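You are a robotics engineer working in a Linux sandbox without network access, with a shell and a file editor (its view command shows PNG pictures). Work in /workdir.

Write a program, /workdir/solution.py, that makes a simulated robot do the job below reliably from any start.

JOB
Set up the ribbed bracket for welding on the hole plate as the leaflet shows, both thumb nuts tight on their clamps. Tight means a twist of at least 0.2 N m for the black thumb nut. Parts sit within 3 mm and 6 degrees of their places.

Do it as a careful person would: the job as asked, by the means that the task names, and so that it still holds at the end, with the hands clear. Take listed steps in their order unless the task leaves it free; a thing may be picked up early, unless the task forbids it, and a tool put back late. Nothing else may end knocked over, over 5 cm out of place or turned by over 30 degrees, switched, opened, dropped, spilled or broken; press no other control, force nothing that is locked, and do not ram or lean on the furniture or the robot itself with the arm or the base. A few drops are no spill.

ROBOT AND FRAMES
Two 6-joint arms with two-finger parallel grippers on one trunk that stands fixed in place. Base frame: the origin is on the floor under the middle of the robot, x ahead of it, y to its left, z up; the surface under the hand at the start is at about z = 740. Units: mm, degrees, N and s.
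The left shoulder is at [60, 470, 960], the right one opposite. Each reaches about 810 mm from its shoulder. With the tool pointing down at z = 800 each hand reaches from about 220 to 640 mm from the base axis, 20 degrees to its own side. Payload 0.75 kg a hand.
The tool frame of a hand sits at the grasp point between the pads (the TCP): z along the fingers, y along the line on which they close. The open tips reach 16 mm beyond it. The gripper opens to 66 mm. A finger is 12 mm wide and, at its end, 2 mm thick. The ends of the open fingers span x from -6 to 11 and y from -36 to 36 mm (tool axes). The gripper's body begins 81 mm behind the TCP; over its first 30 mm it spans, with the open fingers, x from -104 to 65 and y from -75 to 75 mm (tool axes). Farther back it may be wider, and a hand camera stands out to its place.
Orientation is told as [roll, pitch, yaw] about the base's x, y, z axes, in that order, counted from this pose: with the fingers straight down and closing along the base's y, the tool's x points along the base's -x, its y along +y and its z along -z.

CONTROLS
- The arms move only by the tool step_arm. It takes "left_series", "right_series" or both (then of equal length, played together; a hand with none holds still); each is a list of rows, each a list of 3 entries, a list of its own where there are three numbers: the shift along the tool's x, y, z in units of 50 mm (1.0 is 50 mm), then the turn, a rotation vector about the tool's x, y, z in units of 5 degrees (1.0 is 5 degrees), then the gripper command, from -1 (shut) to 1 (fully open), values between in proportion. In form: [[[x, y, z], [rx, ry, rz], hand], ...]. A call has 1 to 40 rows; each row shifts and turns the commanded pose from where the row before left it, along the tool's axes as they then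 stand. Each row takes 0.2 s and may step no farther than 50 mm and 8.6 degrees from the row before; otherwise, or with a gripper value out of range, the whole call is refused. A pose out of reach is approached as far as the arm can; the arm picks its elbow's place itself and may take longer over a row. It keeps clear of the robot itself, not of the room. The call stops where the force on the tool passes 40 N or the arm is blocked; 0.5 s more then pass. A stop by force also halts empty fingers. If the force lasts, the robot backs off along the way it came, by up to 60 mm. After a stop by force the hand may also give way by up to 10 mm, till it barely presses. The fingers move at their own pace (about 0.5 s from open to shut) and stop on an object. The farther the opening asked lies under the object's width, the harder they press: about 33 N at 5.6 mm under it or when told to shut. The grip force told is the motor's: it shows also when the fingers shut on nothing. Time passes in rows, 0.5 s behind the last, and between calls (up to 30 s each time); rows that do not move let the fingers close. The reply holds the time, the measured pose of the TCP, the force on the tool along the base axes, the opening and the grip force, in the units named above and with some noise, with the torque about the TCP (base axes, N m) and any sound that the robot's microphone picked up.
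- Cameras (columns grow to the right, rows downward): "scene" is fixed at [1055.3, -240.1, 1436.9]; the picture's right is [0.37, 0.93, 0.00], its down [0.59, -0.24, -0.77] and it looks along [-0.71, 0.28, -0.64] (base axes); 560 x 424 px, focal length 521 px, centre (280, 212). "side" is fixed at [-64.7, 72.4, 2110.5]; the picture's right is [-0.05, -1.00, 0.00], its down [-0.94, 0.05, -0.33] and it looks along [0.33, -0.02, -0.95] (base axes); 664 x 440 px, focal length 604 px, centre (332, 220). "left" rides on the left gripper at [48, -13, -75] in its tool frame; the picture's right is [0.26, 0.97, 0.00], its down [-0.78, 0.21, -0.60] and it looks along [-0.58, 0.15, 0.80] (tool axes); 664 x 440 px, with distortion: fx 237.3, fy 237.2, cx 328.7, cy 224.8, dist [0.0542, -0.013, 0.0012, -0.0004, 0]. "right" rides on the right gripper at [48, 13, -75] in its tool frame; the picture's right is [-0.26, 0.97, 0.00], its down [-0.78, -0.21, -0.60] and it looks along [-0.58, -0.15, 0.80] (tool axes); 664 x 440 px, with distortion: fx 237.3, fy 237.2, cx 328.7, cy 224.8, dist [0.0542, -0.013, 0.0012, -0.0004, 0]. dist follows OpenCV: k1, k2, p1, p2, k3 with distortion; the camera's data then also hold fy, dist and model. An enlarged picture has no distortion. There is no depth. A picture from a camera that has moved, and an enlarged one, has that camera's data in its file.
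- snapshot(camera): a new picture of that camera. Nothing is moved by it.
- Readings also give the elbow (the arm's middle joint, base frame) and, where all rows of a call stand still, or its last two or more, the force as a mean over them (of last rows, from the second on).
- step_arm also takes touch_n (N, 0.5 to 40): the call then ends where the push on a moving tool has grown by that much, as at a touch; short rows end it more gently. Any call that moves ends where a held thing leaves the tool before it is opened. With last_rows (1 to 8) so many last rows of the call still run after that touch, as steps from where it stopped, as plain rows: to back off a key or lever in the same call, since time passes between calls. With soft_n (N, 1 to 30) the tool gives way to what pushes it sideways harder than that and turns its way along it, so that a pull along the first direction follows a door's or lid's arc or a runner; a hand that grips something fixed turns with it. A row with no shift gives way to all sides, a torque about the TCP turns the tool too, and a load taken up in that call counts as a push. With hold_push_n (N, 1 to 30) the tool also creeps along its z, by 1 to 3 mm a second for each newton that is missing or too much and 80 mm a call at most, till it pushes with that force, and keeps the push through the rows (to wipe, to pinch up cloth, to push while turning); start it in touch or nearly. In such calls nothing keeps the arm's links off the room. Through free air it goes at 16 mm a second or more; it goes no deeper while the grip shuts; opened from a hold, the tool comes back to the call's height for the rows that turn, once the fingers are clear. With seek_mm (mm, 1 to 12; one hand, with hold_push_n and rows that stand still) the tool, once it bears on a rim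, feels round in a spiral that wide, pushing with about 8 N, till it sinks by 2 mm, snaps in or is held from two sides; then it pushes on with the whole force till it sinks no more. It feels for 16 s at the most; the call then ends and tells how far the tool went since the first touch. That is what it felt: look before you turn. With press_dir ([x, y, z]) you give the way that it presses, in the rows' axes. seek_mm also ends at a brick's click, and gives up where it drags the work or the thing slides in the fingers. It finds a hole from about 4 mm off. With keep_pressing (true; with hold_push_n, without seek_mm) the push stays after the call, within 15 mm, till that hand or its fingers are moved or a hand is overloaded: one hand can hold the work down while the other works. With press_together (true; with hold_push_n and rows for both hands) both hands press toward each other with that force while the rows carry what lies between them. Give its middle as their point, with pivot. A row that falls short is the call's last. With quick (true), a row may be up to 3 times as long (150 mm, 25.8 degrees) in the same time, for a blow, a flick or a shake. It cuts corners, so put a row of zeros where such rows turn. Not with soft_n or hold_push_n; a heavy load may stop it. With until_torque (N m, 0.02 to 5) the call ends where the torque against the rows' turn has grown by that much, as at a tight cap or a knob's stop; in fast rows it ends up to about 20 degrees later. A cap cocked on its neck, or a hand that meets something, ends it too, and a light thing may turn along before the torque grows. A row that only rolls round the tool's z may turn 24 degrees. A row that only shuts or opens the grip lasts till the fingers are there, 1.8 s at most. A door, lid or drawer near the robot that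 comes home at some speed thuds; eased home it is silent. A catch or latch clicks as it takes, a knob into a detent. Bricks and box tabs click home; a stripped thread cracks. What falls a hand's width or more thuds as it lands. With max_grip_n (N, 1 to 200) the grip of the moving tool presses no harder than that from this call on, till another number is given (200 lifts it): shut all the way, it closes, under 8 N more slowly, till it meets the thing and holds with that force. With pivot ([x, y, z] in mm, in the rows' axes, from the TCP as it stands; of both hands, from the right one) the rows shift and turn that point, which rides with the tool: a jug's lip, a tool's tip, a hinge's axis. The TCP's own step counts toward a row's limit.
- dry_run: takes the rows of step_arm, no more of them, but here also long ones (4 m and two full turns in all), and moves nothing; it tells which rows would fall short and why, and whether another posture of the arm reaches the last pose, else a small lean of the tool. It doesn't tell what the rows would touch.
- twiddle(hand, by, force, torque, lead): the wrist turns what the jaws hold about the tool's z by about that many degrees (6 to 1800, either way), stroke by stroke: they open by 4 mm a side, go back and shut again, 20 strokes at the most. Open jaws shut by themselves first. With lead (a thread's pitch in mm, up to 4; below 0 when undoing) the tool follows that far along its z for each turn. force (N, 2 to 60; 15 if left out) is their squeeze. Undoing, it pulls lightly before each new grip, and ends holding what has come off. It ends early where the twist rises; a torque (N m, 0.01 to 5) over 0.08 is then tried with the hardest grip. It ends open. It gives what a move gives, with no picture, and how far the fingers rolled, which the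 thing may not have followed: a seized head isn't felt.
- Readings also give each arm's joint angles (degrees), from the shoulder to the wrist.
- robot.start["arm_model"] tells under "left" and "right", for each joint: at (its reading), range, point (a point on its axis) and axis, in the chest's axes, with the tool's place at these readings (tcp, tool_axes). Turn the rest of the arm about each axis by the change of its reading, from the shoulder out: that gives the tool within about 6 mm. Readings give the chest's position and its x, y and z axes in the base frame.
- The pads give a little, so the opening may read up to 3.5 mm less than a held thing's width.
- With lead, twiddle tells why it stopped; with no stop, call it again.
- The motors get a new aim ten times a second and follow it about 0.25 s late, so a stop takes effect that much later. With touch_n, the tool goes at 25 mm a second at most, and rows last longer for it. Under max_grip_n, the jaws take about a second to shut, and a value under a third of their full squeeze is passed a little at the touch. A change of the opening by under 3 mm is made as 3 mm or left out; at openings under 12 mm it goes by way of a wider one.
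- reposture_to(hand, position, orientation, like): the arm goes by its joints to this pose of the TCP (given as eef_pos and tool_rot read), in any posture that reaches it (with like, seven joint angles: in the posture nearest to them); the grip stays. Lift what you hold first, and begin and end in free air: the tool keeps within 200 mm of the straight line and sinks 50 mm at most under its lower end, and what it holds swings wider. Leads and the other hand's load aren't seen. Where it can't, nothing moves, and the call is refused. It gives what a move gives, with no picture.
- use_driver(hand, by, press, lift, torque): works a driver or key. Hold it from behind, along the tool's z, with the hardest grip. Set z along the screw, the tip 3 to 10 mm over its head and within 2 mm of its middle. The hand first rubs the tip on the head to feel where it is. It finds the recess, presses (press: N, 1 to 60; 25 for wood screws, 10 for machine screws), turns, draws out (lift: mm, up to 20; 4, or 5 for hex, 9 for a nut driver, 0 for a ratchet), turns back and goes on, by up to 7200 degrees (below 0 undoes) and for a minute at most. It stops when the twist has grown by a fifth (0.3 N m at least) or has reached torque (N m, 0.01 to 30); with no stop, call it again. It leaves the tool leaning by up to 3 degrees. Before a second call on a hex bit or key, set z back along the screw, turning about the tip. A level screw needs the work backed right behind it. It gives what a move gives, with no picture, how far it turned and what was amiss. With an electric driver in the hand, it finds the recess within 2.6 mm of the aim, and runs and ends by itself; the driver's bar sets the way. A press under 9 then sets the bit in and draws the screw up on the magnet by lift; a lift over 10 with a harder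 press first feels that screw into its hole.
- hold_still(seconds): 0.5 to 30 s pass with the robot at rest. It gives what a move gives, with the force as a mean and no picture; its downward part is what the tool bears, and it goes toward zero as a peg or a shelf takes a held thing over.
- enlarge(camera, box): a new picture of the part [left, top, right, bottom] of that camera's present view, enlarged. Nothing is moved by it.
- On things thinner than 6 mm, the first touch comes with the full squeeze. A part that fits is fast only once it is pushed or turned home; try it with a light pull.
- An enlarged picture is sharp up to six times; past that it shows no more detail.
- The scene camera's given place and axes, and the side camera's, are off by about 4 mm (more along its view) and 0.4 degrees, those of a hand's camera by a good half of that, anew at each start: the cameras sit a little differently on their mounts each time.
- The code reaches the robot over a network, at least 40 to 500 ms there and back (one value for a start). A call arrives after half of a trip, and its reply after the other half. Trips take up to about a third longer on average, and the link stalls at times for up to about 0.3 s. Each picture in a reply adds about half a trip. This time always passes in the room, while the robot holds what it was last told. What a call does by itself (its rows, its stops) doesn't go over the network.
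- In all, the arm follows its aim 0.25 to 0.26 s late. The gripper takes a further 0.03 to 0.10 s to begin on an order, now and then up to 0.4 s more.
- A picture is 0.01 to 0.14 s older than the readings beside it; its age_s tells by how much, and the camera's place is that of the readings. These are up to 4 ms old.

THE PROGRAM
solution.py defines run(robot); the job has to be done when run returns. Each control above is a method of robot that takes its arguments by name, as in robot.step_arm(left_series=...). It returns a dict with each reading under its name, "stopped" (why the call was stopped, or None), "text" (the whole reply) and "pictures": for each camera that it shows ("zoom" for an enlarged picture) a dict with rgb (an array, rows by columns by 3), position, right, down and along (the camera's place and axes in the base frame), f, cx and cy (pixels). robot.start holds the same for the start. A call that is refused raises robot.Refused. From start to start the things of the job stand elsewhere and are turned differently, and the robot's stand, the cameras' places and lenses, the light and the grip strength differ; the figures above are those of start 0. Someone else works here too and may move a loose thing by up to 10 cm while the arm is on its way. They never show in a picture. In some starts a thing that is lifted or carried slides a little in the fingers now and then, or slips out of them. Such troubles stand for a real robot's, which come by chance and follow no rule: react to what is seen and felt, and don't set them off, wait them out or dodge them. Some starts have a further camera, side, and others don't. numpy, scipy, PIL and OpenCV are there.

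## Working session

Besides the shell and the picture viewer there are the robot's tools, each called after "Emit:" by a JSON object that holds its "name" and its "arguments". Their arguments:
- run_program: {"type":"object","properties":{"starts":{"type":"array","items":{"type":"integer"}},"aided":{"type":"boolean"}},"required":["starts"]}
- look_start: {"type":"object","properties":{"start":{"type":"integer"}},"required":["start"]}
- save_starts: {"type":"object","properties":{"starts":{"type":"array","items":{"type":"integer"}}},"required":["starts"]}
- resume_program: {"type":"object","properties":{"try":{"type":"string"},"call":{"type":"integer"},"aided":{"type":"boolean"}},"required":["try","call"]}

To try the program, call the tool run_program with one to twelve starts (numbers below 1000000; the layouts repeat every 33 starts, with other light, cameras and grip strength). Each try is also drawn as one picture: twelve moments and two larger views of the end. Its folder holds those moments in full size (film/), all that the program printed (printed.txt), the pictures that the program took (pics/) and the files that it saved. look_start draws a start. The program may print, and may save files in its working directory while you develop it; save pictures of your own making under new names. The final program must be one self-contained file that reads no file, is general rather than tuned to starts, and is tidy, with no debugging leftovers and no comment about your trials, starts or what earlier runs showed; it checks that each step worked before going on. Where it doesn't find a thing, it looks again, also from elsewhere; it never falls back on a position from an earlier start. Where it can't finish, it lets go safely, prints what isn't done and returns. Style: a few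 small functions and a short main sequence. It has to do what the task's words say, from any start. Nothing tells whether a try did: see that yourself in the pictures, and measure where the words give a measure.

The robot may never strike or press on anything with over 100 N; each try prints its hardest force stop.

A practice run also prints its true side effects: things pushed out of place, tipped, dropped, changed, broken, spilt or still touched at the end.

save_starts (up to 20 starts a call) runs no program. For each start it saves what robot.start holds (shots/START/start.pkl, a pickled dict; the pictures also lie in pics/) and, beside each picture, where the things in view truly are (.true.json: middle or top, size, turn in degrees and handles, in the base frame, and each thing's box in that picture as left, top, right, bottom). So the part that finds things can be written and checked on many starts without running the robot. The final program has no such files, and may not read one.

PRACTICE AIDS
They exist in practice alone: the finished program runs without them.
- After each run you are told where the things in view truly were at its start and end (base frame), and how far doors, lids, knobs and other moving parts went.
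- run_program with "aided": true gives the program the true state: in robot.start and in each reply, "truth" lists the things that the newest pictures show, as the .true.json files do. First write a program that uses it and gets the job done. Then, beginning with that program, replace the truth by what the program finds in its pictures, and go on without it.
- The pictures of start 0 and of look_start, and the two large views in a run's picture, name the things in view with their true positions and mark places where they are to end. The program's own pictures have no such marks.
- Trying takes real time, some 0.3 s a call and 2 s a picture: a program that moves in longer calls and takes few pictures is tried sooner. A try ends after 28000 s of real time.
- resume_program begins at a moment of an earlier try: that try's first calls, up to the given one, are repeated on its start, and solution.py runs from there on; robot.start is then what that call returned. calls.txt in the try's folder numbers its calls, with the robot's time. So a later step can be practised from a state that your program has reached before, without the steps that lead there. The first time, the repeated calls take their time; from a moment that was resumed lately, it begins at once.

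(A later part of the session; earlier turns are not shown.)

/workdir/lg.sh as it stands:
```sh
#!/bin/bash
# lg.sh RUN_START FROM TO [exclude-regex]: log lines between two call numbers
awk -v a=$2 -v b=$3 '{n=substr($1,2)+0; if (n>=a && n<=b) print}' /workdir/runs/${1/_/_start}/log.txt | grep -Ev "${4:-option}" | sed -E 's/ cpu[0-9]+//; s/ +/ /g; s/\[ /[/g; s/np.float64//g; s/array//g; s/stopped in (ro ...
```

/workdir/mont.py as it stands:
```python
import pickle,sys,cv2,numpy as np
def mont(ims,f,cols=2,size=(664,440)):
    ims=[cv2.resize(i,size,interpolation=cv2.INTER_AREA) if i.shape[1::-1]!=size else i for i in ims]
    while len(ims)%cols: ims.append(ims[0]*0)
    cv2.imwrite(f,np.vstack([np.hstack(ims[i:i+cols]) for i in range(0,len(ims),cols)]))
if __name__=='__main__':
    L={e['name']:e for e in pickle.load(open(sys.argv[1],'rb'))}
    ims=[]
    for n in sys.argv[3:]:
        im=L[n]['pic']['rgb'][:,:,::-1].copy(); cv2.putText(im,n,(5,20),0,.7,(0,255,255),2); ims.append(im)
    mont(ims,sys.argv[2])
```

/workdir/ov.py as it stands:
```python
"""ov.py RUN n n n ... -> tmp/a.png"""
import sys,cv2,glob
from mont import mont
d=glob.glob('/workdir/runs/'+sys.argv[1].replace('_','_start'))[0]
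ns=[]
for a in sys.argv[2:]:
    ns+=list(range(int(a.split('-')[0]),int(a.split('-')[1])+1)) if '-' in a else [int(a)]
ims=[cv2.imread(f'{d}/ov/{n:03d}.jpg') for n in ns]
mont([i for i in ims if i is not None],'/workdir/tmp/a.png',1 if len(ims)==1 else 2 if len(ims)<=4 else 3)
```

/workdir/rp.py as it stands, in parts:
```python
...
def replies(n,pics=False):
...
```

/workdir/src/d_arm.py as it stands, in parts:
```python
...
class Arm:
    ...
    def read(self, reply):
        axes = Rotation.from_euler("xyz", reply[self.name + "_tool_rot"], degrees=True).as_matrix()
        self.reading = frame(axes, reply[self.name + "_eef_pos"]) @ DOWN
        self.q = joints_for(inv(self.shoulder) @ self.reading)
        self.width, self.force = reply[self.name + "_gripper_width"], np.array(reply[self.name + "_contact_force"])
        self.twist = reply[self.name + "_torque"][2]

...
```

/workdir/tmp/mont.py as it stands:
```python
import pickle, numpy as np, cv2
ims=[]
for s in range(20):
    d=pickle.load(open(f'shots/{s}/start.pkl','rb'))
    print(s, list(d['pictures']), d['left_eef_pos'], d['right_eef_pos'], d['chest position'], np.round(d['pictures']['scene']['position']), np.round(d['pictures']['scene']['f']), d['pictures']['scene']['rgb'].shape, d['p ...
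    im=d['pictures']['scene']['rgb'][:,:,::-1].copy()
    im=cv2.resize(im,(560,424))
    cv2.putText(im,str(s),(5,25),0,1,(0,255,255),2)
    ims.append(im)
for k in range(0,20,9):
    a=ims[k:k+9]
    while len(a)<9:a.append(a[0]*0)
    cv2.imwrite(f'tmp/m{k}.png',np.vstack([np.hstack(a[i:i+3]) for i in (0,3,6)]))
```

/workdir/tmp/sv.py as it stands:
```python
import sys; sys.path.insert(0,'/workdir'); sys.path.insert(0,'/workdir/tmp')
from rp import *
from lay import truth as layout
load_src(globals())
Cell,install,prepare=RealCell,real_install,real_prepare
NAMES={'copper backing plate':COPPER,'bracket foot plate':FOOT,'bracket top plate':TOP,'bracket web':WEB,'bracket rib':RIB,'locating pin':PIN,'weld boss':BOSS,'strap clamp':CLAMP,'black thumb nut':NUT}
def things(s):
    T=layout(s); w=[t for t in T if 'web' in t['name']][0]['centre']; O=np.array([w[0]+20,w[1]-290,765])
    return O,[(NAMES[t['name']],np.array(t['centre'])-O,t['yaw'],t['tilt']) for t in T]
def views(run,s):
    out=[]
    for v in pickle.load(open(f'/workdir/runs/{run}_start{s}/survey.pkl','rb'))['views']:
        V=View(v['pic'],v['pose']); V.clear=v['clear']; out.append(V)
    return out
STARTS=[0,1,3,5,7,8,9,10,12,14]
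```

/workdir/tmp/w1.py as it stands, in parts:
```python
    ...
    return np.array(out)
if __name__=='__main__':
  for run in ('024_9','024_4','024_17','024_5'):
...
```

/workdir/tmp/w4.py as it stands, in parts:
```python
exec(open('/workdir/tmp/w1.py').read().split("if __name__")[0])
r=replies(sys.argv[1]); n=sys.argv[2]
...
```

View /workdir/start0/pics/000_scene.png

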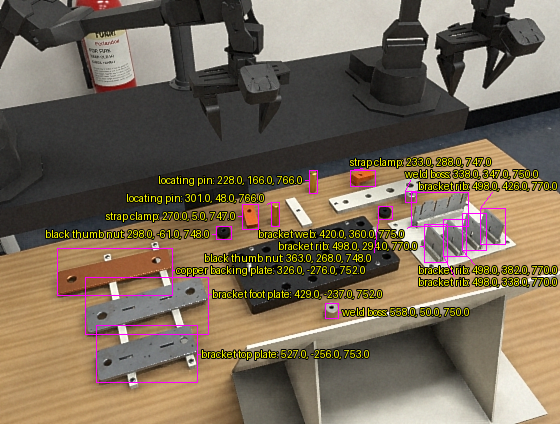

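```bash
cd /workdir; for s in 9 6; do echo == $s; grep -E "stroke|nut |MISHAP|confirmed thumb|CHECKPOINT|SOUND|STOPPED" runs/024_start$s/log.txt | grep -v -E "option|close|held|confirm " | sed -E 's/ cpu[0-9]+//; s/ +/ /g; s/\[ /[/g' | cut -c1-150 | sed -n '/CHECKPOINT thumb/,/CHECKPOINT web/p' | grep -v confirmed | head -70; done
```

```text
== 9
[219 t391] CHECKPOINT thumb nut call 219
[219 t391] plan thumb nut 0.03 ('right', 'fit', array([0., 0., 11.]), 26.8, 0, 0)
[227 t406] leg thumb nut 0.03 fit
[233 t414] nut 8.76 66 48 [1.93 2.24 1.16 0.82 -0.46 -0.11]
[233 t414] CHECKPOINT nut call 233
[234 t418] stroke 0.44 0.08 8.02 26.50 [-0.15 -0.33 0.41 0.23 -0.17 0.44]
[242 t442] stroke 0.31 0.06 6.06 26.50 [0.04 0.21 -1.2 0. 0. 0.31]
[250 t467] stroke 0.38 0.03 5.39 26.70 [0.22 0.25 -0.44 0.31 -0.15 0.38]
[258 t491] stroke 0.36 0.03 4.22 26.50 [0.25 0.46 -0.28 0.15 -0.06 0.36]
[266 t515] stroke 0.65 0.03 3.16 26.50 [0.06 0.58 0.08 0.25 -0.13 0.65]
[274 t539] stroke 0.44 0.01 2.26 26.50 [0.88 1.29 0.78 0.18 -0.25 0.44]
[282 t563] stroke 2.06 0.28 0.83 26.50 [-0.25 -0.56 1.02 -0.09 -0.2 2.06]
[289 t581] MISHAP the thumb nut slipped out of the fingers <[-140, -50, -17] y98.0 t0> <[0, -125, 29] y134.0 t0>
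[298 t596] plan thumb nut 0.09 ('right', 'fit', array([0., 0., 11.]), 26.8, 5, 5)
[304 t606] nut 2.75 65 36 [-1.01 -0.34 -0.1 -0.12 0.1 0. ]
[304 t606] CHECKPOINT nut call 304
[305 t611] stroke 2.01 0.35 0.75 26.50 [0.29 0.86 -2.1 -0.05 0.07 2.01]
[309 t615] CHECKPOINT thumb nut call 309
[309 t615] plan thumb nut 0.00 ('left', 'fit', array([0., 0., 11.]), 26.8, 0, 0)
[317 t631] MISHAP the fingers missed the thumb nut <[-190, -9, -17] y100.0 t0> <[0, -125, 29] y78.0 t0>
[319 t634] plan thumb nut 0.10 ('left', 'fit', array([0., 0., 11.]), 26.8, 1, 0)
[321 t636] MISHAP the thumb nut is not where it was seen <[-190, -9, -17] y100.0 t0> <[0, -125, 29] y78.0 t0>
[329 t647] plan thumb nut 0.05 ('left', 'fit', array([0., 0., 11.]), 26.8, 5, 5)
[337 t664] leg thumb nut 0.02 fit
[345 t675] nut 7.86 66 46 [-0.18 0.31 0.26 0.02 -0.11 0.09]
[345 t675] CHECKPOINT nut call 345
[346 t679] stroke 0.30 0.11 7.51 26.50 [0.18 0.08 -0.09 -0.06 -0.14 0.3 ]
[354 t703] stroke 0.37 0.17 6.34 26.50 [0.4 0.2 -1.65 -0. 0.14 0.37]
[362 t727] stroke 0.36 0.08 5.13 26.50 [1.05 -0.17 -2.92 0.22 0.11 0.36]
[370 t751] stroke 0.64 0.10 3.59 26.50 [1.23 -0.04 -3.6 0.19 0.04 0.64]
[378 t775] stroke 0.72 0.17 2.47 26.70 [1.97 -0.51 -4.03 0.19 0.06 0.72]
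[386 t800] stroke 0.91 0.09 1.26 26.70 [2.29 -0.63 -4.94 0.32 0.11 0.91]
[394 t824] stroke 2.06 0.28 -1.17 24.60 [9.41 -2.61 -7.01 -0.46 -1.02 2.06]
[398 t828] CHECKPOINT web call 398
== 6
[226 t403] CHECKPOINT thumb nut call 226
[226 t403] plan thumb nut 0.01 ('right', 'fit', array([0., 0., 11.]), 26.8, 0, 0)
[234 t419] leg thumb nut 0.01 fit
[241 t428] nut 7.76 67 48 [-0.21 0.47 0.16 0.28 -0.14 -0.01]
[241 t428] CHECKPOINT nut call 241
[242 t432] stroke 0.22 0.03 7.73 26.80 [0.24 -0.04 0.13 -0.07 -0.01 0.22]
[250 t456] stroke 0.28 0.06 6.05 26.80 [0.37 -0.21 -1.65 -0.16 0.24 0.28]
[258 t481] stroke 0.39 0.03 4.80 26.40 [0.52 0.76 -1.72 0.05 0.15 0.39]
[266 t506] stroke 0.49 0.03 3.81 26.60 [0.51 -0.05 -1.01 -0.21 0.27 0.49]
[274 t531] stroke 0.46 0.00 2.72 26.80 [0.57 0.01 -1.45 -0.23 0.25 0.46]
[282 t555] stroke 0.06 0.06 1.54 26.40 [-0.16 -0.49 -0.99 -0.39 0.58 0.06]
[290 t580] stroke 2.25 0.33 0.95 26.40 [0.8 0.87 -0.72 -0.23 0.08 2.25]
[294 t584] CHECKPOINT thumb nut call 294
[294 t584] plan thumb nut 0.00 ('left', 'fit', array([0., 0., 11.]), 26.8, 0, 0)
[297 t594] MISHAP the thumb nut is not where it was seen <[-200, -94, -17] y31.0 t0> <[0, -125, 29] y25.0 t0>
[306 t612] plan thumb nut 0.11 ('left', 'fit', array([0., 0., 11.]), 26.8, 0, 0)
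[316 t633] leg thumb nut 0.00 fit
[325 t646] nut 8.69 67 47 [0.31 0.61 1.09 0.13 0.12 0.17]
[325 t646] CHECKPOINT nut call 325
[326 t649] stroke 0.63 0.15 8.35 26.40 [0.95 -0.28 0.74 -0.18 -0.31 0.63]
[334 t674] stroke 0.48 0.06 7.06 26.60 [0.5 -0.43 -1.74 -0.05 0.13 0.48]
[342 t700] stroke 0.21 0.14 5.37 26.40 [-0.08 0.28 -1.81 -0.02 0.35 0.21]
[350 t725] stroke 0.41 0.18 5.23 26.60 [-0.46 0.34 -1.07 0.13 0.18 0.41]
[358 t750] stroke 0.49 0.14 3.67 26.80 [-1. 0.12 -0.99 0.07 0.29 0.49]
[366 t775] stroke 0.26 0.13 2.26 26.40 [-0.61 0.59 -0.35 0.01 0.13 0.26]
[373 t798] MISHAP the thumb nut slipped out of the fingers <[0, 125, 29] y-46.0 t0> <[0, -125, 29] y25.0 t0>
[383 t813] plan thumb nut 0.37 ('left', 'fit', array([0., 0., 11.]), 26.8, 5, 5)
[389 t824] nut 2.88 67 35 [-0.3 0.43 -0.08 -0.36 -0.08 0. ]
[389 t824] CHECKPOINT nut call 389
[390 t830] stroke 1.83 0.20 2.25 26.60 [-0.53 0.09 -0.74 -0.24 0.01 1.83]
[398 t854] STOPPED step_arm stopped in row 6 (left hand): the force on the tool passed its limit at 40 N (the readings are from after the stop); the c
[398 t854] MISHAP the thumb nut slipped out of the fingers <[0, 125, 29] y-50.0 t0> <[0, -125, 29] y25.0 t0>
[407 t869] plan thumb nut 0.67 ('left', 'fit', array([0., 0., 11.]), 26.8, 10, 10)
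[413 t884] nut 2.34 65 7 [0.27 -1.01 -0.2 0.01 -0.2 -0.1 ]
[413 t884] CHECKPOINT nut call 413
[415 t894] stroke 2.66 0.48 -0.04 26.40 [0.63 -0.58 -2.59 0.19 -0.34 2.66]
[419 t898] CHECKPOINT web call 419
```

```bash
cd /workdir; ./lg.sh 024_9 272 310; echo; ./lg.sh 024_9 376 398; python3 - <<'E'
exec(open('/workdir/tmp/w1.py').read().split("if __name__")[0])
r=replies('024_start9') if 0 else None
E
sed -n 1,40p tmp/w1.py
```

```text
[274 t539] stroke 0.44 0.01 2.26 26.50 [0.88 1.29 0.78 0.18 -0.25 0.44]
[277 t541] register right #98 score 0.67 n658 [0.39 0.03 -0.18 -0.03 -0.02 -0.02]
[277 t541] confirm thumb nut #99 score 0.67 n182 [0.34 0.28 -1.04 -0.34 -0.22 0. ]
[277 t541] confirmed thumb nut [0.45 1.13] <[-140, -50, -17] y98.0 t0> <[0, -125, 30] y-27.0 t0>
[282 t563] stroke 2.06 0.28 0.83 26.50 [-0.25 -0.56 1.02 -0.09 -0.2 2.06]
[285 t565] register right #100 score 0.69 n617 [-0.25 0.06 -0.19 -0.03 0.02 0.03]
[285 t565] confirm thumb nut #101 score 0.68 n173 [0.26 0.35 -0.78 -0.29 -0.12 0. ]
[285 t565] confirmed thumb nut [0.46 0.85] <[-140, -50, -17] y98.0 t0> <[0, -125, 29] y78.0 t0>
[289 t581] STOPPED step_arm stopped in row 18 (right hand): the held thing left the tool; the commanded pose is now the measured one
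[289 t581] MISHAP the thumb nut slipped out of the fingers <[-140, -50, -17] y98.0 t0> <[0, -125, 29] y134.0 t0>
[298 t596] plan thumb nut 0.09 ('right', 'fit', ([0., 0., 11.]), 26.8, 5, 5)
[300 t600] close thumb nut #102 score 0.63 n186 [-1.23 0.25 2.35 -0.35 0.16 -0. ]
[300 t600] settle right 3 6.70 [-1.72 1.24 -26.8 -0.1 -0.02 -0.33]
[301 t602] settle right 2 0.94 [-1.2 0.47 -0.39 -0.01 0.49 0.27]
[301 t602] settle right 3 10.27 [-1.2 0.47 -15.42 -0.01 0.49 0.27]
[302 t603] settle right 2 0.88 [0.18 0.48 1.32 0.26 -0.16 0.28]
[303 t604] gripped right 26.50 26.80 [-0.29 -0.48 -1.72 -0.31 0.24 -0.28]
[304 t606] nut 2.75 65 36 [-1.01 -0.34 -0.1 -0.12 0.1 0. ]
[304 t606] CHECKPOINT nut call 304
[305 t611] stroke 2.01 0.35 0.75 26.50 [0.29 0.86 -2.1 -0.05 0.07 2.01]
[308 t613] register right #103 score 0.65 n630 [-0.02 0.01 -0.15 -0. 0.04 -0.06]
[308 t613] confirm thumb nut #104 score 0.70 n169 [0.32 0.43 -1.4 -0.28 0.04 -0. ]
[308 t613] confirmed thumb nut [0.57 1.47] <[-140, -50, -17] y98.0 t0> <[0, -125, 29] y78.0 t0>
[309 t615] CHECKPOINT thumb nut call 309
[309 t615] plan thumb nut 0.00 ('left', 'fit', ([0., 0., 11.]), 26.8, 0, 0)

[378 t775] stroke 0.72 0.17 2.47 26.70 [1.97 -0.51 -4.03 0.19 0.06 0.72]
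[381 t777] register left #122 score 0.66 n847 [-0.22 0.01 0.11 -0.03 0. 0.01]
[381 t777] confirm thumb nut #123 score 0.61 n177 [0.5 -0.08 -1.02 0.19 0.88 0. ]
[381 t777] confirmed thumb nut [0.62 1.24] <[0, 125, 31] y-133.0 t0> <[0, -125, 29] y78.0 t0>
[386 t800] stroke 0.91 0.09 1.26 26.70 [2.29 -0.63 -4.94 0.32 0.11 0.91]
[389 t801] register left #124 score 0.65 n849 [0.37 0.04 0.09 -0.05 -0.02 0.03]
[389 t801] confirm thumb nut #125 score 0.64 n176 [0.61 -0.05 -1.03 0.4 0.39 -0. ]
[389 t801] confirmed thumb nut [0.67 1.16] <[0, 125, 30] y-97.0 t0> <[0, -125, 29] y78.0 t0>
[394 t824] stroke 2.06 0.28 -1.17 24.60 [9.41 -2.61 -7.01 -0.46 -1.02 2.06]
[397 t826] register left #126 score 0.65 n733 [-0.14 0.1 0.14 -0.07 0.05 -0.03]
[397 t826] confirm thumb nut #127 score 0.64 n169 [0.43 -0.05 -0.97 0.81 0.73 0. ]
[397 t826] confirmed thumb nut [0.55 1.23] <[0, 125, 29] y26.0 t0> <[0, -125, 29] y78.0 t0>
[398 t828] CHECKPOINT web call 398
[398 t828] plan web 0.00 ('left', 'fit', ([0., 0., 35.]), 4, 1, 0)
exec(open('/workdir/tmp/sv.py').read())
def rd(p,n):
    return frame(Rotation.from_euler("xyz",p[n+"_tool_rot"],degrees=True).as_matrix(),p[n+"_eef_pos"])@DOWN
def table(run,n):
    sh=shift(60,470 if n=='left' else -470,960); cmd=None; out=[]; since=0
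    for i,(name,a,p) in enumerate(replies(run)):
        if name=='reposture_to' and a['hand']==n:
            cmd=frame(Rotation.from_euler("xyz",a['orientation'],degrees=True).as_matrix(),a['position'])@DOWN; since=0
        elif name=='step_arm' and n+'_series' in a and cmd is not None:
            for s,r,g in a[n+'_series']: cmd=cmd@frame(rot(np.array(r)*5),np.array(s)*50)
        else: continue
        R=rd(p,n); q=joints_for(inv(sh)@R)
        if p['stopped']: cmd=R; since+=1
        fr=sh@chain(q); F=np.array(p[n+'_contact_force']); T=np.array(p[n+'_torque'])
        tau=np.array([fr[k,:3,ax]@(T+np.cross(R[:3,3]-fr[k,:3,3],F)/1000) for k,ax in enumerate(AXES)])
        out.append(np.r_[i,since,bool(p['stopped']),q,joints_for(inv(sh)@cmd)-q,tau,torques(q,0)[0],F])
    return np.array(out)
if __name__=='__main__':
  for run in ('024_9','024_4','024_17','024_5'):
    for n in ('left','right'):
        D=table(run,n); D=D[D[:,1]==0]
        s=''
        for j in range(6):
            X=np.c_[D[:,15+j],D[:,21+j],np.ones(len(D))]; y=D[:,9+j]
            c=np.linalg.lstsq(X,y,rcond=None)[0]; e=y-X@c
            s+=f' | {c[0]:.2f} {c[1]:.2f} {c[2]:.2f} e{e.std():.2f} d{np.diff(e).std()/1.41:.2f}'
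        print(run,n[0],len(D),s)
```

```bash
cd /workdir; sed -n 258,292p runs/024_start9/calls.txt | cut -c1-200
```

```text
258 490.7 s step_arm
259 491.4 s step_arm
260 492.4 s step_arm
261 492.5 s enlarge
262 501.3 s step_arm
263 503.3 s step_arm
264 504.2 s step_arm
265 512.9 s step_arm
266 514.9 s step_arm
267 515.6 s step_arm
268 516.4 s step_arm
269 516.5 s enlarge
270 525.4 s step_arm
271 527.3 s step_arm
272 528.3 s step_arm
273 536.9 s step_arm
274 538.9 s step_arm
275 539.6 s step_arm
276 540.6 s step_arm
277 540.6 s enlarge
278 549.5 s step_arm
279 551.4 s step_arm
280 552.4 s step_arm
281 561.0 s step_arm
282 562.9 s step_arm
283 563.7 s step_arm
284 564.7 s step_arm
285 564.7 s enlarge
286 573.6 s step_arm
287 575.6 s step_arm
288 576.6 s step_arm
289 581.3 s step_arm
290 582.3 s step_arm
291 584.0 s step_arm
292 584.8 s reposture_to
```

```bash
cd /workdir; for s in 4 5 6 7 8 9 12 17; do tail -n 1 runs/024_start$s/log.txt; done; ./lg.sh 024_9 398 470 "option|settle" | head -90
```

```text
[242 t440 cpu49] end
[194 t432 cpu40] end
[685 t1431 cpu74] end
[184 t374 cpu37] end
[616 t1283 cpu76] end
[1043 t1773 cpu111] end
[492 t1074 cpu57] end
[200 t385 cpu43] end
[398 t828] CHECKPOINT web call 398
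[398 t828] plan web 0.00 ('left', 'fit', ([0., 0., 35.]), 4, 1, 0)
[401 t838] close web #128 score 0.54 n563 [1.91 -0.76 0.58 0.07 -0.44 0.06]
[404 t843] gripped left 3.50 4 [0.06 -0.66 -0.99 -0.17 0.06 -0.25]
[406 t845] held web #129 score 0.64 n245 [-0.06 0.47 -0.8 0.36 0.47 -0.02]
[406 t845] leg web 0.00 fit
[408 t852] register left #130 score 0.73 n578 [-0.13 0.06 -0.43 0. 0.03 -0.02]
[408 t852] held web #131 score 0.73 n240 [0.03 0.05 -0.12 0.44 0.21 -0.18]
[412 t856] register left #132 score 0.77 n500 [0.18 0.01 0.33 -0.04 -0.01 0.04]
[412 t856] held web #133 score 0.67 n234 [0.04 -0.08 0.16 -0.62 0.18 0.06]
[415 t860] sink web 0.00 0 -0.11 [0.55 -0.6 0. -0.11 0.06 -0.06]
[416 t860] register left #134 score 0.77 n465 [0.03 0.02 -0.35 0.01 0.05 0. ]
[416 t860] held web #135 score 0.70 n224 [-0.04 0.01 0.03 -0.01 0.11 -0.05]
[416 t860] inserted web 0.85 0.36 0.00
[421 t866] register left #136 score 0.73 n1138 [0.11 -0.02 0.53 -0.05 0.01 -0.01]
[421 t866] confirm web #137 score 0.65 n519 [0.37 -0.47 0.15 -0.1 -0.01 -0.07]
[421 t866] confirmed web [0.69 0.26] <[0, -1, 34] y90.0 t0>
[421 t866] CHECKPOINT rib call 421
[421 t866] plan rib 0.83 ('left', 'fit', ([13., 0., 39.]), 4, 15, 15)
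[423 t870] close rib #138 score 0.67 n181 [2.44 -0.91 -1.51 -0.45 -0.02 0.09]
[427 t876] gripped left 3.00 4 [0.16 -0.63 -0.01 -0.13 -0.25 -0.36]
[429 t878] held rib #139 score 0.76 n125 [0.47 0.19 -0.74 -0.04 0.01 -0.24]
[429 t878] leg rib 0.21 fit
[431 t886] register left #140 score 0.66 n1124 [0.29 0.23 -0.17 0.17 0.06 0.01]
[431 t886] held rib #141 score 0.79 n120 [1.36 0.07 -2.3 -0.02 3.05 -0.22]
[435 t889] register left #142 score 0.70 n1150 [0.33 0.04 0.04 0.07 0.02 0.01]
[435 t889] held rib #143 score 0.85 n134 [0.35 -0.05 -0.18 0.1 0.9 -0.07]
[438 t894] sink rib 45.00 0 42.11 [0.03 0.25 0.03 -0.13 0.08 -0.1 ]
[439 t895] sink rib 36.00 0 33.04 [-0.18 -0.14 0.07 -0.13 0.19 -0.25]
[440 t897] sink rib 27.00 0 23.93 [-0.1 -0.14 0.07 -0.14 0.21 -0.3 ]
[441 t898] sink rib 18.00 0 14.88 [-0.41 -0.05 0.04 -0.06 0.13 -0.32]
[442 t900] sink rib 9.00 0 6.02 [-0.52 -0.24 0.09 0.03 0.25 -0.43]
[443 t902] sink rib 0.00 0 -2.45 [-0.45 -0.36 0.06 -0.07 0.16 -0.52]
[444 t902] register left #144 score 0.67 n1006 [-0.51 -0.12 0.07 -0.03 -0.09 -0.03]
[444 t902] held rib #145 score 0.77 n86 [0.84 -0.06 -0.64 -6.47 2.03 0.01]
[444 t902] inserted rib 6.84 5.11 0.00
[446 t905] register left #146 score 0.68 n1198 [0.18 0.15 0.14 0.01 -0.04 -0.05]
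[446 t905] held rib #147 score 0.88 n125 [0.32 0.11 -0.17 -0.19 0.94 0. ]
[449 t907] register left #148 score 0.67 n1189 [-0.06 -0.01 0.05 -0.01 -0.01 0.06]
[449 t907] held rib #149 score 0.86 n126 [0.22 0.04 -0.14 0. 0.46 -0.07]
[450 t910] sink rib 45.00 0 41.28 [0.67 -0.31 0.06 0.36 0.17 0.04]
[451 t911] sink rib 36.00 0 36.66 [0.14 -1.03 0.03 -0.11 0.09 -0.29]
[452 t913] sink rib 27.00 0 29.98 [-1.07 -1.88 -0.07 -0.21 -0.19 -0.59]
[454 t919] sink rib 27.00 1.50 24.12 [-0.91 -1.1 0.15 0.17 0.41 -0.33]
[455 t921] sink rib 18.00 0 19.07 [-0.8 -1.22 0.12 0.25 0.31 -0.33]
[456 t922] sink rib 9.00 0 11.57 [0.05 -2.71 -0.14 -0.05 -0.38 -0.41]
[458 t929] sink rib 9.00 1.50 10.31 [0.05 -2.42 -0.18 -0.24 -0.48 -0.2 ]
[459 t930] sink rib 0.00 0 9.23 [0.22 -2.83 -0.22 -0.63 -0.58 0.03]
[461 t937] sink rib 0.00 1.50 7.83 [0.03 -2.24 -0.22 -0.53 -0.57 -0.14]
[463 t944] sink rib 0.00 3 6.67 [0.22 -2.65 -0.26 -0.63 -0.68 0.01]
[465 t946] register left #150 score 0.59 n1187 [0.25 0.11 -0.11 -0. -0.06 0.02]
[465 t946] held rib #151 score 0.89 n128 [0.28 0.08 -0.44 0.09 0.51 0.07]
[469 t950] register left #152 score 0.58 n1185 [0.15 0.02 -0.01 -0. 0.01 -0.02]
[469 t950] held rib #153 score 0.90 n124 [0.15 0.01 -0.34 -0.02 0.17 0.01]
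```

```bash
cd /workdir; python3 ov.py 024_9 142-147
```

```text
(no output)
```

View /workdir/tmp/a.png

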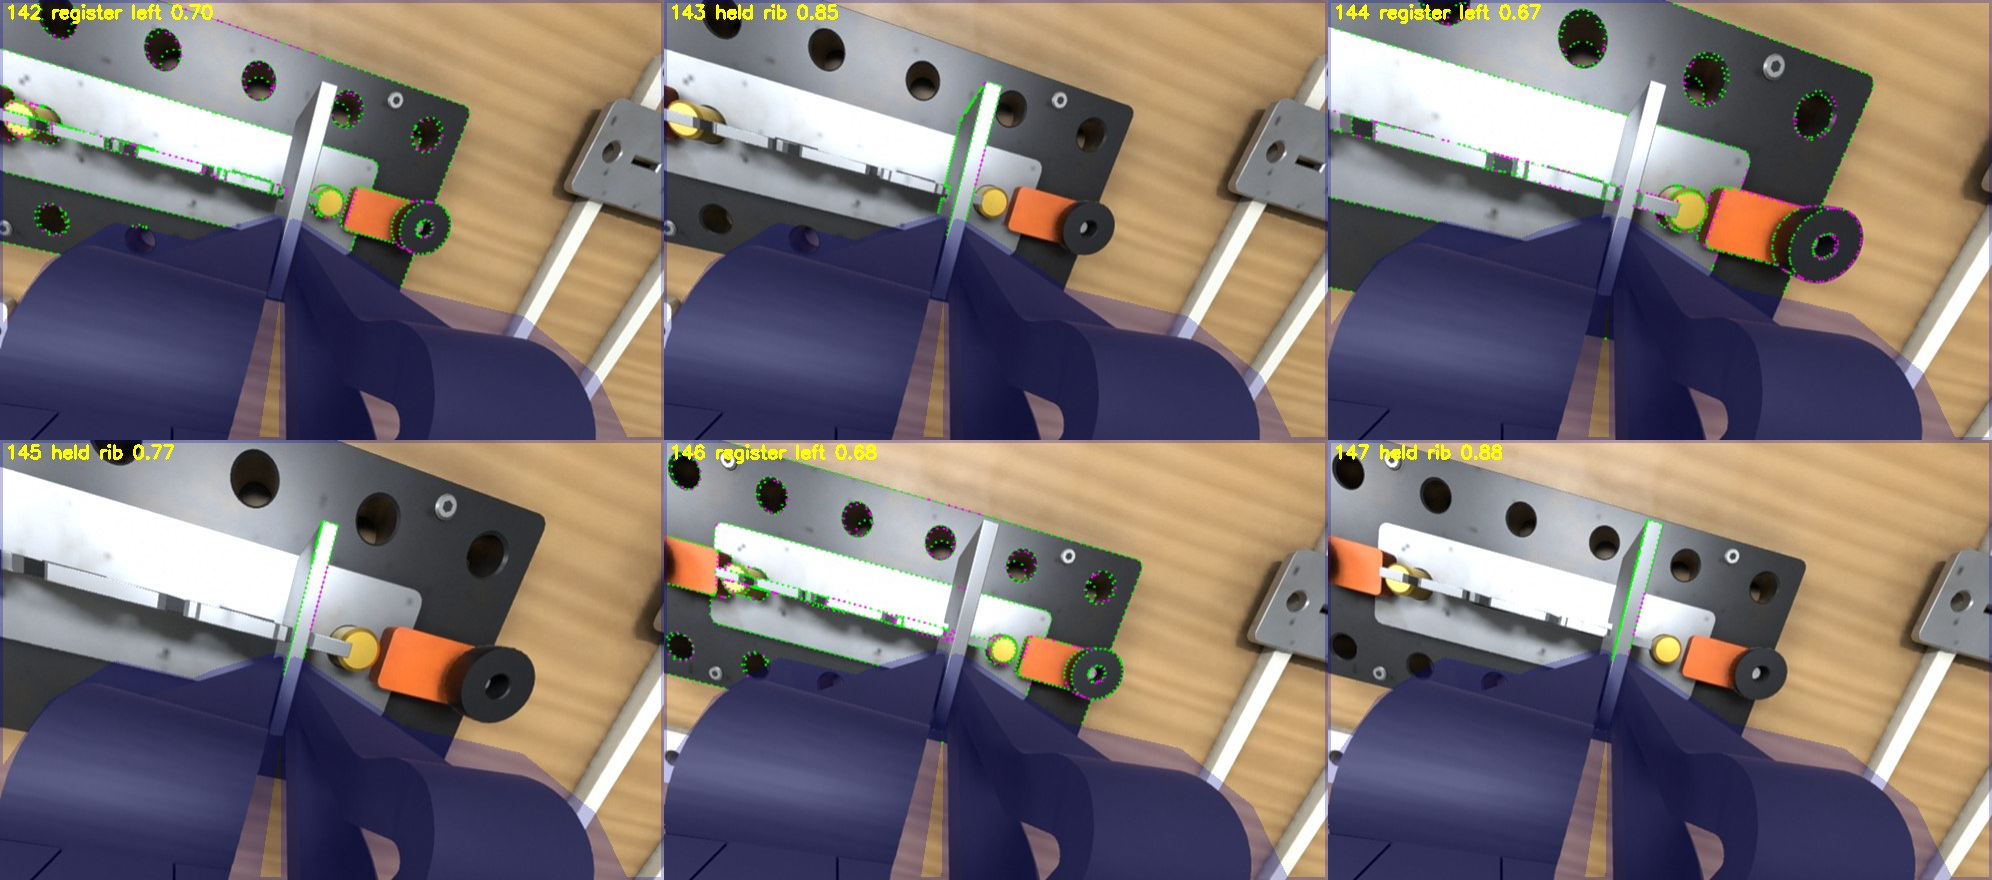

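```bash
cd /workdir; grep -n -E "CHECKPOINT|MISHAP|GAVE" runs/024_start12/log.txt | sed -E 's/ cpu[0-9]+//; s/ +/ /g' | cut -c1-170; ./lg.sh 024_12 55 135 "option|settle" | head -70
```

```text
93:[59 t128] CHECKPOINT locating pin call 59
121:[82 t186] CHECKPOINT locating pin call 82
183:[132 t286] MISHAP the locating pin does not go in <[2, 74, 34] y-126.0 t6> <[0, -75, 1] y-83.0 t0>
228:[174 t376] MISHAP the locating pin does not go in <[4, 75, 35] y-136.0 t6> <[0, -75, 1] y-83.0 t0>
300:[245 t524] CHECKPOINT copper plate call 245
326:[265 t566] CHECKPOINT foot plate call 265
354:[285 t603] CHECKPOINT strap clamp call 285
380:[305 t636] CHECKPOINT strap clamp call 305
411:[331 t679] CHECKPOINT thumb nut call 331
430:[344 t708] CHECKPOINT nut call 344
456:[392 t865] MISHAP the thumb nut slipped out of the fingers <[-83, 185, -17] y-169.0 t0> <[0, -125, 29] y17.0 t0>
470:[408 t893] CHECKPOINT nut call 408
472:[409 t898] MISHAP the thumb nut slipped out of the fingers <[-83, 185, -17] y-169.0 t0> <[0, -125, 29] y13.0 t0>
483:[424 t925] CHECKPOINT nut call 424
489:[432 t952] MISHAP the thumb nut slipped out of the fingers <[-83, 185, -17] y-169.0 t0> <[0, -125, 29] y12.0 t0>
501:[447 t979] CHECKPOINT nut call 447
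519:[472 t1034] MISHAP the thumb nut slipped out of the fingers <[-83, 185, -17] y-169.0 t0> <[0, -125, 29] y9.0 t0>
530:[487 t1061] CHECKPOINT nut call 487
532:[488 t1066] MISHAP the thumb nut slipped out of the fingers <[-83, 185, -17] y-169.0 t0> <[0, -125, 29] y44.0 t0>
533:[488 t1066] GAVE UP a thumb nut could not be fitted: the thumb nut slipped out of the fingers
[59 t128] found [('locating pin', [-109.0, 307.0, 2.0]), ('locating pin', [-184.0, 393.0, -0.0]), ('copper plate', [-117.0, -307.0, -13.0]), ('foot plate', [-7.0, -342.0,
[59 t128] CHECKPOINT locating pin call 59
[59 t128] plan locating pin 2.05 ('left', 'fit', ([0., 0., 40.]), 16, 30, 30)
[62 t157] close locating pin #17 score 0.77 n173 [0.43 -0.43 -0.35 -0.07 -0.49 0. ]
[65 t162] gripped left 15.00 16 [-0.42 0.11 0.62 0.01 0.08 -0.31]
[67 t165] held locating pin #18 score 0.84 n121 [-0.38 -0.08 0.12 -0.42 -0.11 0.48]
[67 t165] leg locating pin 1.32 fit
[69 t170] register left #19 score 0.72 n456 [-0.12 0.42 -1.55 0.18 -0.03 0.04]
[69 t170] held locating pin #20 score 0.83 n120 [-0.15 0.22 0.04 0.01 -0.14 -0.07]
[73 t175] register left #21 score 0.70 n425 [0.3 -0.22 -0.13 0.04 -0.02 0.06]
[73 t175] held locating pin #22 score 0.81 n118 [-0.14 0.09 0.09 0.09 0.07 0.04]
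[74 t177] sink locating pin 20.00 0 16.90 [-0.07 0.15 0.01 0.17 0.16 0. ]
[75 t179] sink locating pin 10.00 0 6.79 [-0.18 0.31 0.02 0.24 0.24 0. ]
[76 t181] sink locating pin 0.00 0 0.31 [0.2 -0.02 0.01 0.04 0.14 0. ]
[77 t181] register left #23 score 0.69 n342 [0.06 0.17 0.01 -0.06 -0.05 -0.05]
[77 t181] held locating pin #24 score 0.79 n59 [-0.17 0. 0.13 -0.35 -0.69 -0. ]
[77 t181] inserted locating pin 0.69 0.47 0.00
[82 t186] register left #25 score 0.70 n476 [-0.24 0.04 -0.04 0.01 0. 0.05]
[82 t186] confirm locating pin #26 score 0.82 n119 [-0.13 0.2 0.78 -0.23 -0.5 0. ]
[82 t186] confirmed locating pin [0.47 0.86] <[-185, 392, 1] y138.0 t0> <[0, -75, 1] y-83.0 t0>
[82 t186] CHECKPOINT locating pin call 82
[82 t186] plan locating pin 0.16 ('left', 'fit', ([0., 0., 40.]), 16, 10, 10)
[84 t192] close locating pin #27 score 0.82 n159 [-0.23 -0.68 0.16 -0.14 0.09 -0. ]
[87 t197] gripped left 14.80 16 [-0.51 0.04 -0.56 -0.02 0.02 -0.18]
[89 t200] held locating pin #28 score 0.88 n102 [0.17 0.11 0.71 0. -0. 0.13]
[89 t200] leg locating pin 0.08 fit
[91 t205] register left #29 score 0.74 n540 [0.26 -0.34 0.46 -0.01 -0.27 0.03]
[91 t205] held locating pin #30 score 0.79 n78 [0.17 -0.11 0.81 0.12 -0.05 0.16]
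[93 t207] register left #31 score 0.75 n526 [0.15 0.2 -0.14 0.01 -0.1 0.02]
[93 t207] held locating pin #32 score 0.78 n75 [-0.04 -0.04 0.05 0.04 0.08 0.02]
[94 t210] sink locating pin 20.00 0 17.54 [0.08 -0.18 0. 0.01 0.03 -0. ]
[95 t212] sink locating pin 10.00 0 6.73 [0.17 -0.01 0.01 0.11 0.04 -0. ]
[96 t214] sink locating pin 0.00 0 0.75 [0.48 -0.32 0. 0.02 -0.07 -0. ]
[97 t214] register left #33 score 0.76 n457 [0.22 -0.03 -0.1 -0. 0.01 0.01]
[97 t214] held locating pin #34 score 0.72 n51 [0.02 -0.55 1.15 -2.33 1.22 -0.02]
[97 t214] inserted locating pin 2.91 2.58 0.00
[99 t216] register left #35 score 0.75 n530 [-0.34 0.19 -0.48 0.02 0. -0.03]
[99 t216] held locating pin #36 score 0.77 n80 [0.01 0.64 -0.92 2.12 -1.15 0.06]
[102 t219] register left #37 score 0.75 n531 [-0.1 -0.04 0.3 -0.02 -0.02 -0.05]
[102 t219] held locating pin #38 score 0.72 n86 [0.17 -0.48 0.8 -1.9 -2.11 0.13]
[104 t223] sink locating pin 20.00 0 25.70 [0.36 -3.37 -0.07 -0.8 -0.36 -0. ]
[106 t230] sink locating pin 20.00 1.50 24.44 [1.42 -4.3 -0.07 -0.77 -0.75 -0. ]
[108 t236] sink locating pin 20.00 3 24.24 [1.38 -4.78 -0.09 -0.97 -0.66 -0. ]
[110 t238] register left #39 score 0.76 n530 [-0.07 0.03 -0.27 0.01 -0.03 0.03]
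[110 t238] held locating pin #40 score 0.52 n94 [0.07 -2.21 -0.31 -1.68 0. 0.07]
[110 t238] held locating pin #41 score 0.53 n92 [0.12 -2.38 0.08 -1.95 0.09 -0.03]
[112 t240] register left #42 score 0.76 n502 [-0.02 -0.43 0.47 -0.07 -0.02 -0.01]
[112 t240] held locating pin #43 score 0.46 n100 [0.26 -0.91 1.41 -2.89 -1.12 0.33]
[112 t240] held locating pin #44 score 0.66 n67 [-0.47 0.99 1.44 18.34 4.51 0.33]
[116 t247] sink locating pin 20.00 0 25.05 [1.8 -1.54 -0.05 -0.46 -0.39 -0. ]
[118 t254] sink locating pin 20.00 1.50 25.17 [2.62 -1.31 -0.07 -0.65 -0.49 -0. ]
[120 t261] sink locating pin 20.00 3 24.92 [3.22 -1.9 -0.09 -0.84 -0.77 -0. ]
[122 t263] register left #45 score 0.71 n558 [0.02 0.21 -0.59 0.05 0.02 0. ]
[122 t263] held locating pin #46 score 0.88 n93 [-0.07 -0.24 0.48 1.36 1.92 0.12]
[125 t266] register left #47 score 0.73 n523 [-0.06 0.31 0.07 -0. -0.03 -0.01]
[125 t266] held locating pin #48 score 0.88 n97 [-0.03 -0.07 -0.02 -0.31 0.43 -0.01]
[127 t270] sink locating pin 20.00 0 25.53 [2.07 -1.36 -0.06 -0.6 -0.26 -0. ]
[129 t277] sink locating pin 20.00 1.50 25.48 [1.88 -1.07 -0.06 -0.6 -0.62 -0. ]
[131 t284] sink locating pin 20.00 3 25.74 [3.22 -1.64 -0.1 -0.9 -0.72 0. ]
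[132 t286] MISHAP the locating pin does not go in <[2, 74, 34] y-126.0 t6> <[0, -75, 1] y-83.0 t0>
[134 t289] leg locating pin 0.56 fit
```

```bash
cd /workdir; ./lg.sh 024_6 440 520 "option|settle|register" | head -70
```

```text
[440 t935] close rib #140 score 0.70 n177 [1.11 -0. -3.31 -0.1 0.13 -0.06]
[443 t940] gripped left 3.00 4 [0.57 0.12 -0.52 -0.12 -0.1 0.09]
[445 t942] held rib #141 score 0.79 n139 [0.06 0.19 -1.45 -0.2 -0.5 0.08]
[445 t942] leg rib 0.22 fit
[447 t949] held rib #143 score 0.82 n132 [0.28 -0.18 -1.7 -0.03 -0.3 -0.03]
[450 t952] held rib #145 score 0.82 n129 [0.2 -0.04 -0.69 0.05 0.11 -0.06]
[451 t954] sink rib 45.00 0 42.16 [-0.11 -0.42 0.04 0.06 0.13 -0.06]
[452 t956] sink rib 36.00 0 33.25 [0.13 -0.28 0.05 0.15 0.15 -0.11]
[453 t958] sink rib 27.00 0 25.28 [-0.27 -0.06 0.02 -0.06 0.07 -0.25]
[454 t959] sink rib 18.00 0 15.97 [0.07 -0.12 0.03 0.03 0.09 -0.29]
[455 t961] sink rib 9.00 0 8.70 [0.09 -0.09 0. -0.09 0.01 -0.28]
[456 t963] sink rib 0.00 0 -0.55 [0.82 -0.38 -0.03 -0.12 -0.08 0.05]
[457 t963] held rib #147 score 0.79 n95 [0.67 -0.14 -0.43 0.87 2.08 -0.2 ]
[457 t963] inserted rib 1.71 2.67 0.00
[459 t966] held rib #149 score 0.83 n131 [-0.35 -0.04 -0.26 -0.79 -1.87 0.24]
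[463 t970] held rib #151 score 0.85 n132 [-0.04 0.05 -0.25 -0.01 -0.08 -0.05]
[464 t972] sink rib 45.00 0 41.38 [0.51 0.83 0.02 0.04 0.04 0.11]
[465 t974] sink rib 36.00 0 34.62 [0.86 0.26 -0.02 0.02 -0.05 0.25]
[466 t976] sink rib 27.00 0 24.16 [0.3 0.51 0.03 0.2 0.08 0.12]
[467 t977] sink rib 18.00 0 18.28 [0.28 0.01 -0.07 -0.19 -0.2 -0.16]
[468 t979] sink rib 9.00 0 7.85 [-0.91 0.27 0.01 -0.2 0.03 -0.34]
[469 t981] sink rib 0.00 0 -0.10 [1.09 -1.05 -0.1 -0.54 -0.27 0.32]
[470 t981] held rib #153 score 0.81 n93 [0.42 -0.09 0.36 0.73 1.88 -0.12]
[470 t981] inserted rib 1.72 1.04 0.00
[475 t986] confirm rib #155 score 0.76 n125 [0.36 -0.4 -0.6 -0.4 -0.41 0.23]
[475 t986] confirmed rib [0.88 0.8 ] <[58, 356, 5] y0.0 t0> <[58, 312, 5] y0.0 t0> <[58, 268, 5] y0.0 t0> <[1, -48, 34] y-180.0 t0>
[475 t986] CHECKPOINT rib call 475
[475 t986] plan rib 0.83 ('left', 'fit', ([13., 0., 39.]), 4, 15, 15)
[477 t993] close rib #156 score 0.71 n179 [1.28 0.9 -0.29 0.13 0.07 0.29]
[480 t998] gripped left 3.00 4 [-0.19 0.1 0.62 -0. -0.09 0.01]
[482 t1000] held rib #157 score 0.79 n126 [0.53 0.16 -0.88 -0.13 0.21 0.19]
[482 t1000] leg rib 0.50 fit
[484 t1008] held rib #159 score 0.80 n139 [1.21 -0.16 -2.13 -0.12 2.45 -0.08]
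[488 t1012] held rib #161 score 0.83 n134 [0.12 -0.13 -0.73 0.04 -0.03 -0.01]
[489 t1014] sink rib 45.00 0 43.67 [0.38 -0.9 -0.05 -0.31 -0.13 -0.31]
[490 t1015] sink rib 36.00 0 34.31 [0.19 -1.12 -0.07 -0.24 -0.21 -0.26]
[491 t1017] sink rib 27.00 0 24.41 [1.04 -0.81 -0.06 0.02 -0.19 -0.05]
[492 t1019] sink rib 18.00 0 16.04 [0.67 -0.67 -0.02 0.01 -0.06 -0.11]
[493 t1020] sink rib 9.00 0 6.77 [1.28 -1.13 0.02 -0.01 0.06 -0.07]
[494 t1022] sink rib 0.00 0 -1.42 [0.44 -0.39 -0.07 -0.24 -0.2 -0.12]
[495 t1022] held rib #163 score 0.80 n89 [1.19 0.18 -1.5 -6.38 2.47 -0.26]
[495 t1022] inserted rib 6.44 5.06 0.00
[497 t1026] held rib #165 score 0.89 n125 [-0.46 0.03 0.57 0.02 -0.55 -0.03]
[501 t1030] held rib #167 score 0.90 n127 [-0.66 -0.01 0.92 -0.02 -1.16 0. ]
[503 t1033] sink rib 45.00 0 40.97 [0.21 0.86 0.1 0.13 0.28 -0.07]
[504 t1035] sink rib 36.00 0 32.79 [0.35 -0.13 0.07 0.12 0.2 -0.14]
[505 t1036] sink rib 27.00 0 23.81 [-0.12 -0.34 0.05 0.1 0.14 -0.42]
[506 t1038] sink rib 18.00 0 20.79 [0.31 -0.68 -0.16 -0.15 -0.46 0.06]
[508 t1044] sink rib 18.00 1.50 15.20 [-1.13 -1.88 -0.05 -0.23 -0.13 -0.3 ]
[509 t1046] sink rib 9.00 0 12.13 [-0.09 -2.21 -0.22 -0.36 -0.62 -0.18]
[511 t1052] sink rib 9.00 1.50 10.87 [-0.1 -2.19 -0.18 -0.46 -0.52 -0.01]
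[512 t1054] sink rib 0.00 0 8.80 [0.16 -2.43 -0.21 -0.78 -0.61 0.27]
[514 t1061] sink rib 0.00 1.50 7.29 [0.34 -1.94 -0.21 -0.88 -0.61 0.43]
[516 t1068] sink rib 0.00 3 5.84 [0.23 -2.27 -0.25 -0.9 -0.71 0.61]
[518 t1070] held rib #169 score 0.90 n121 [-0.06 0.12 -0.01 0.02 -0.21 -0.04]
```

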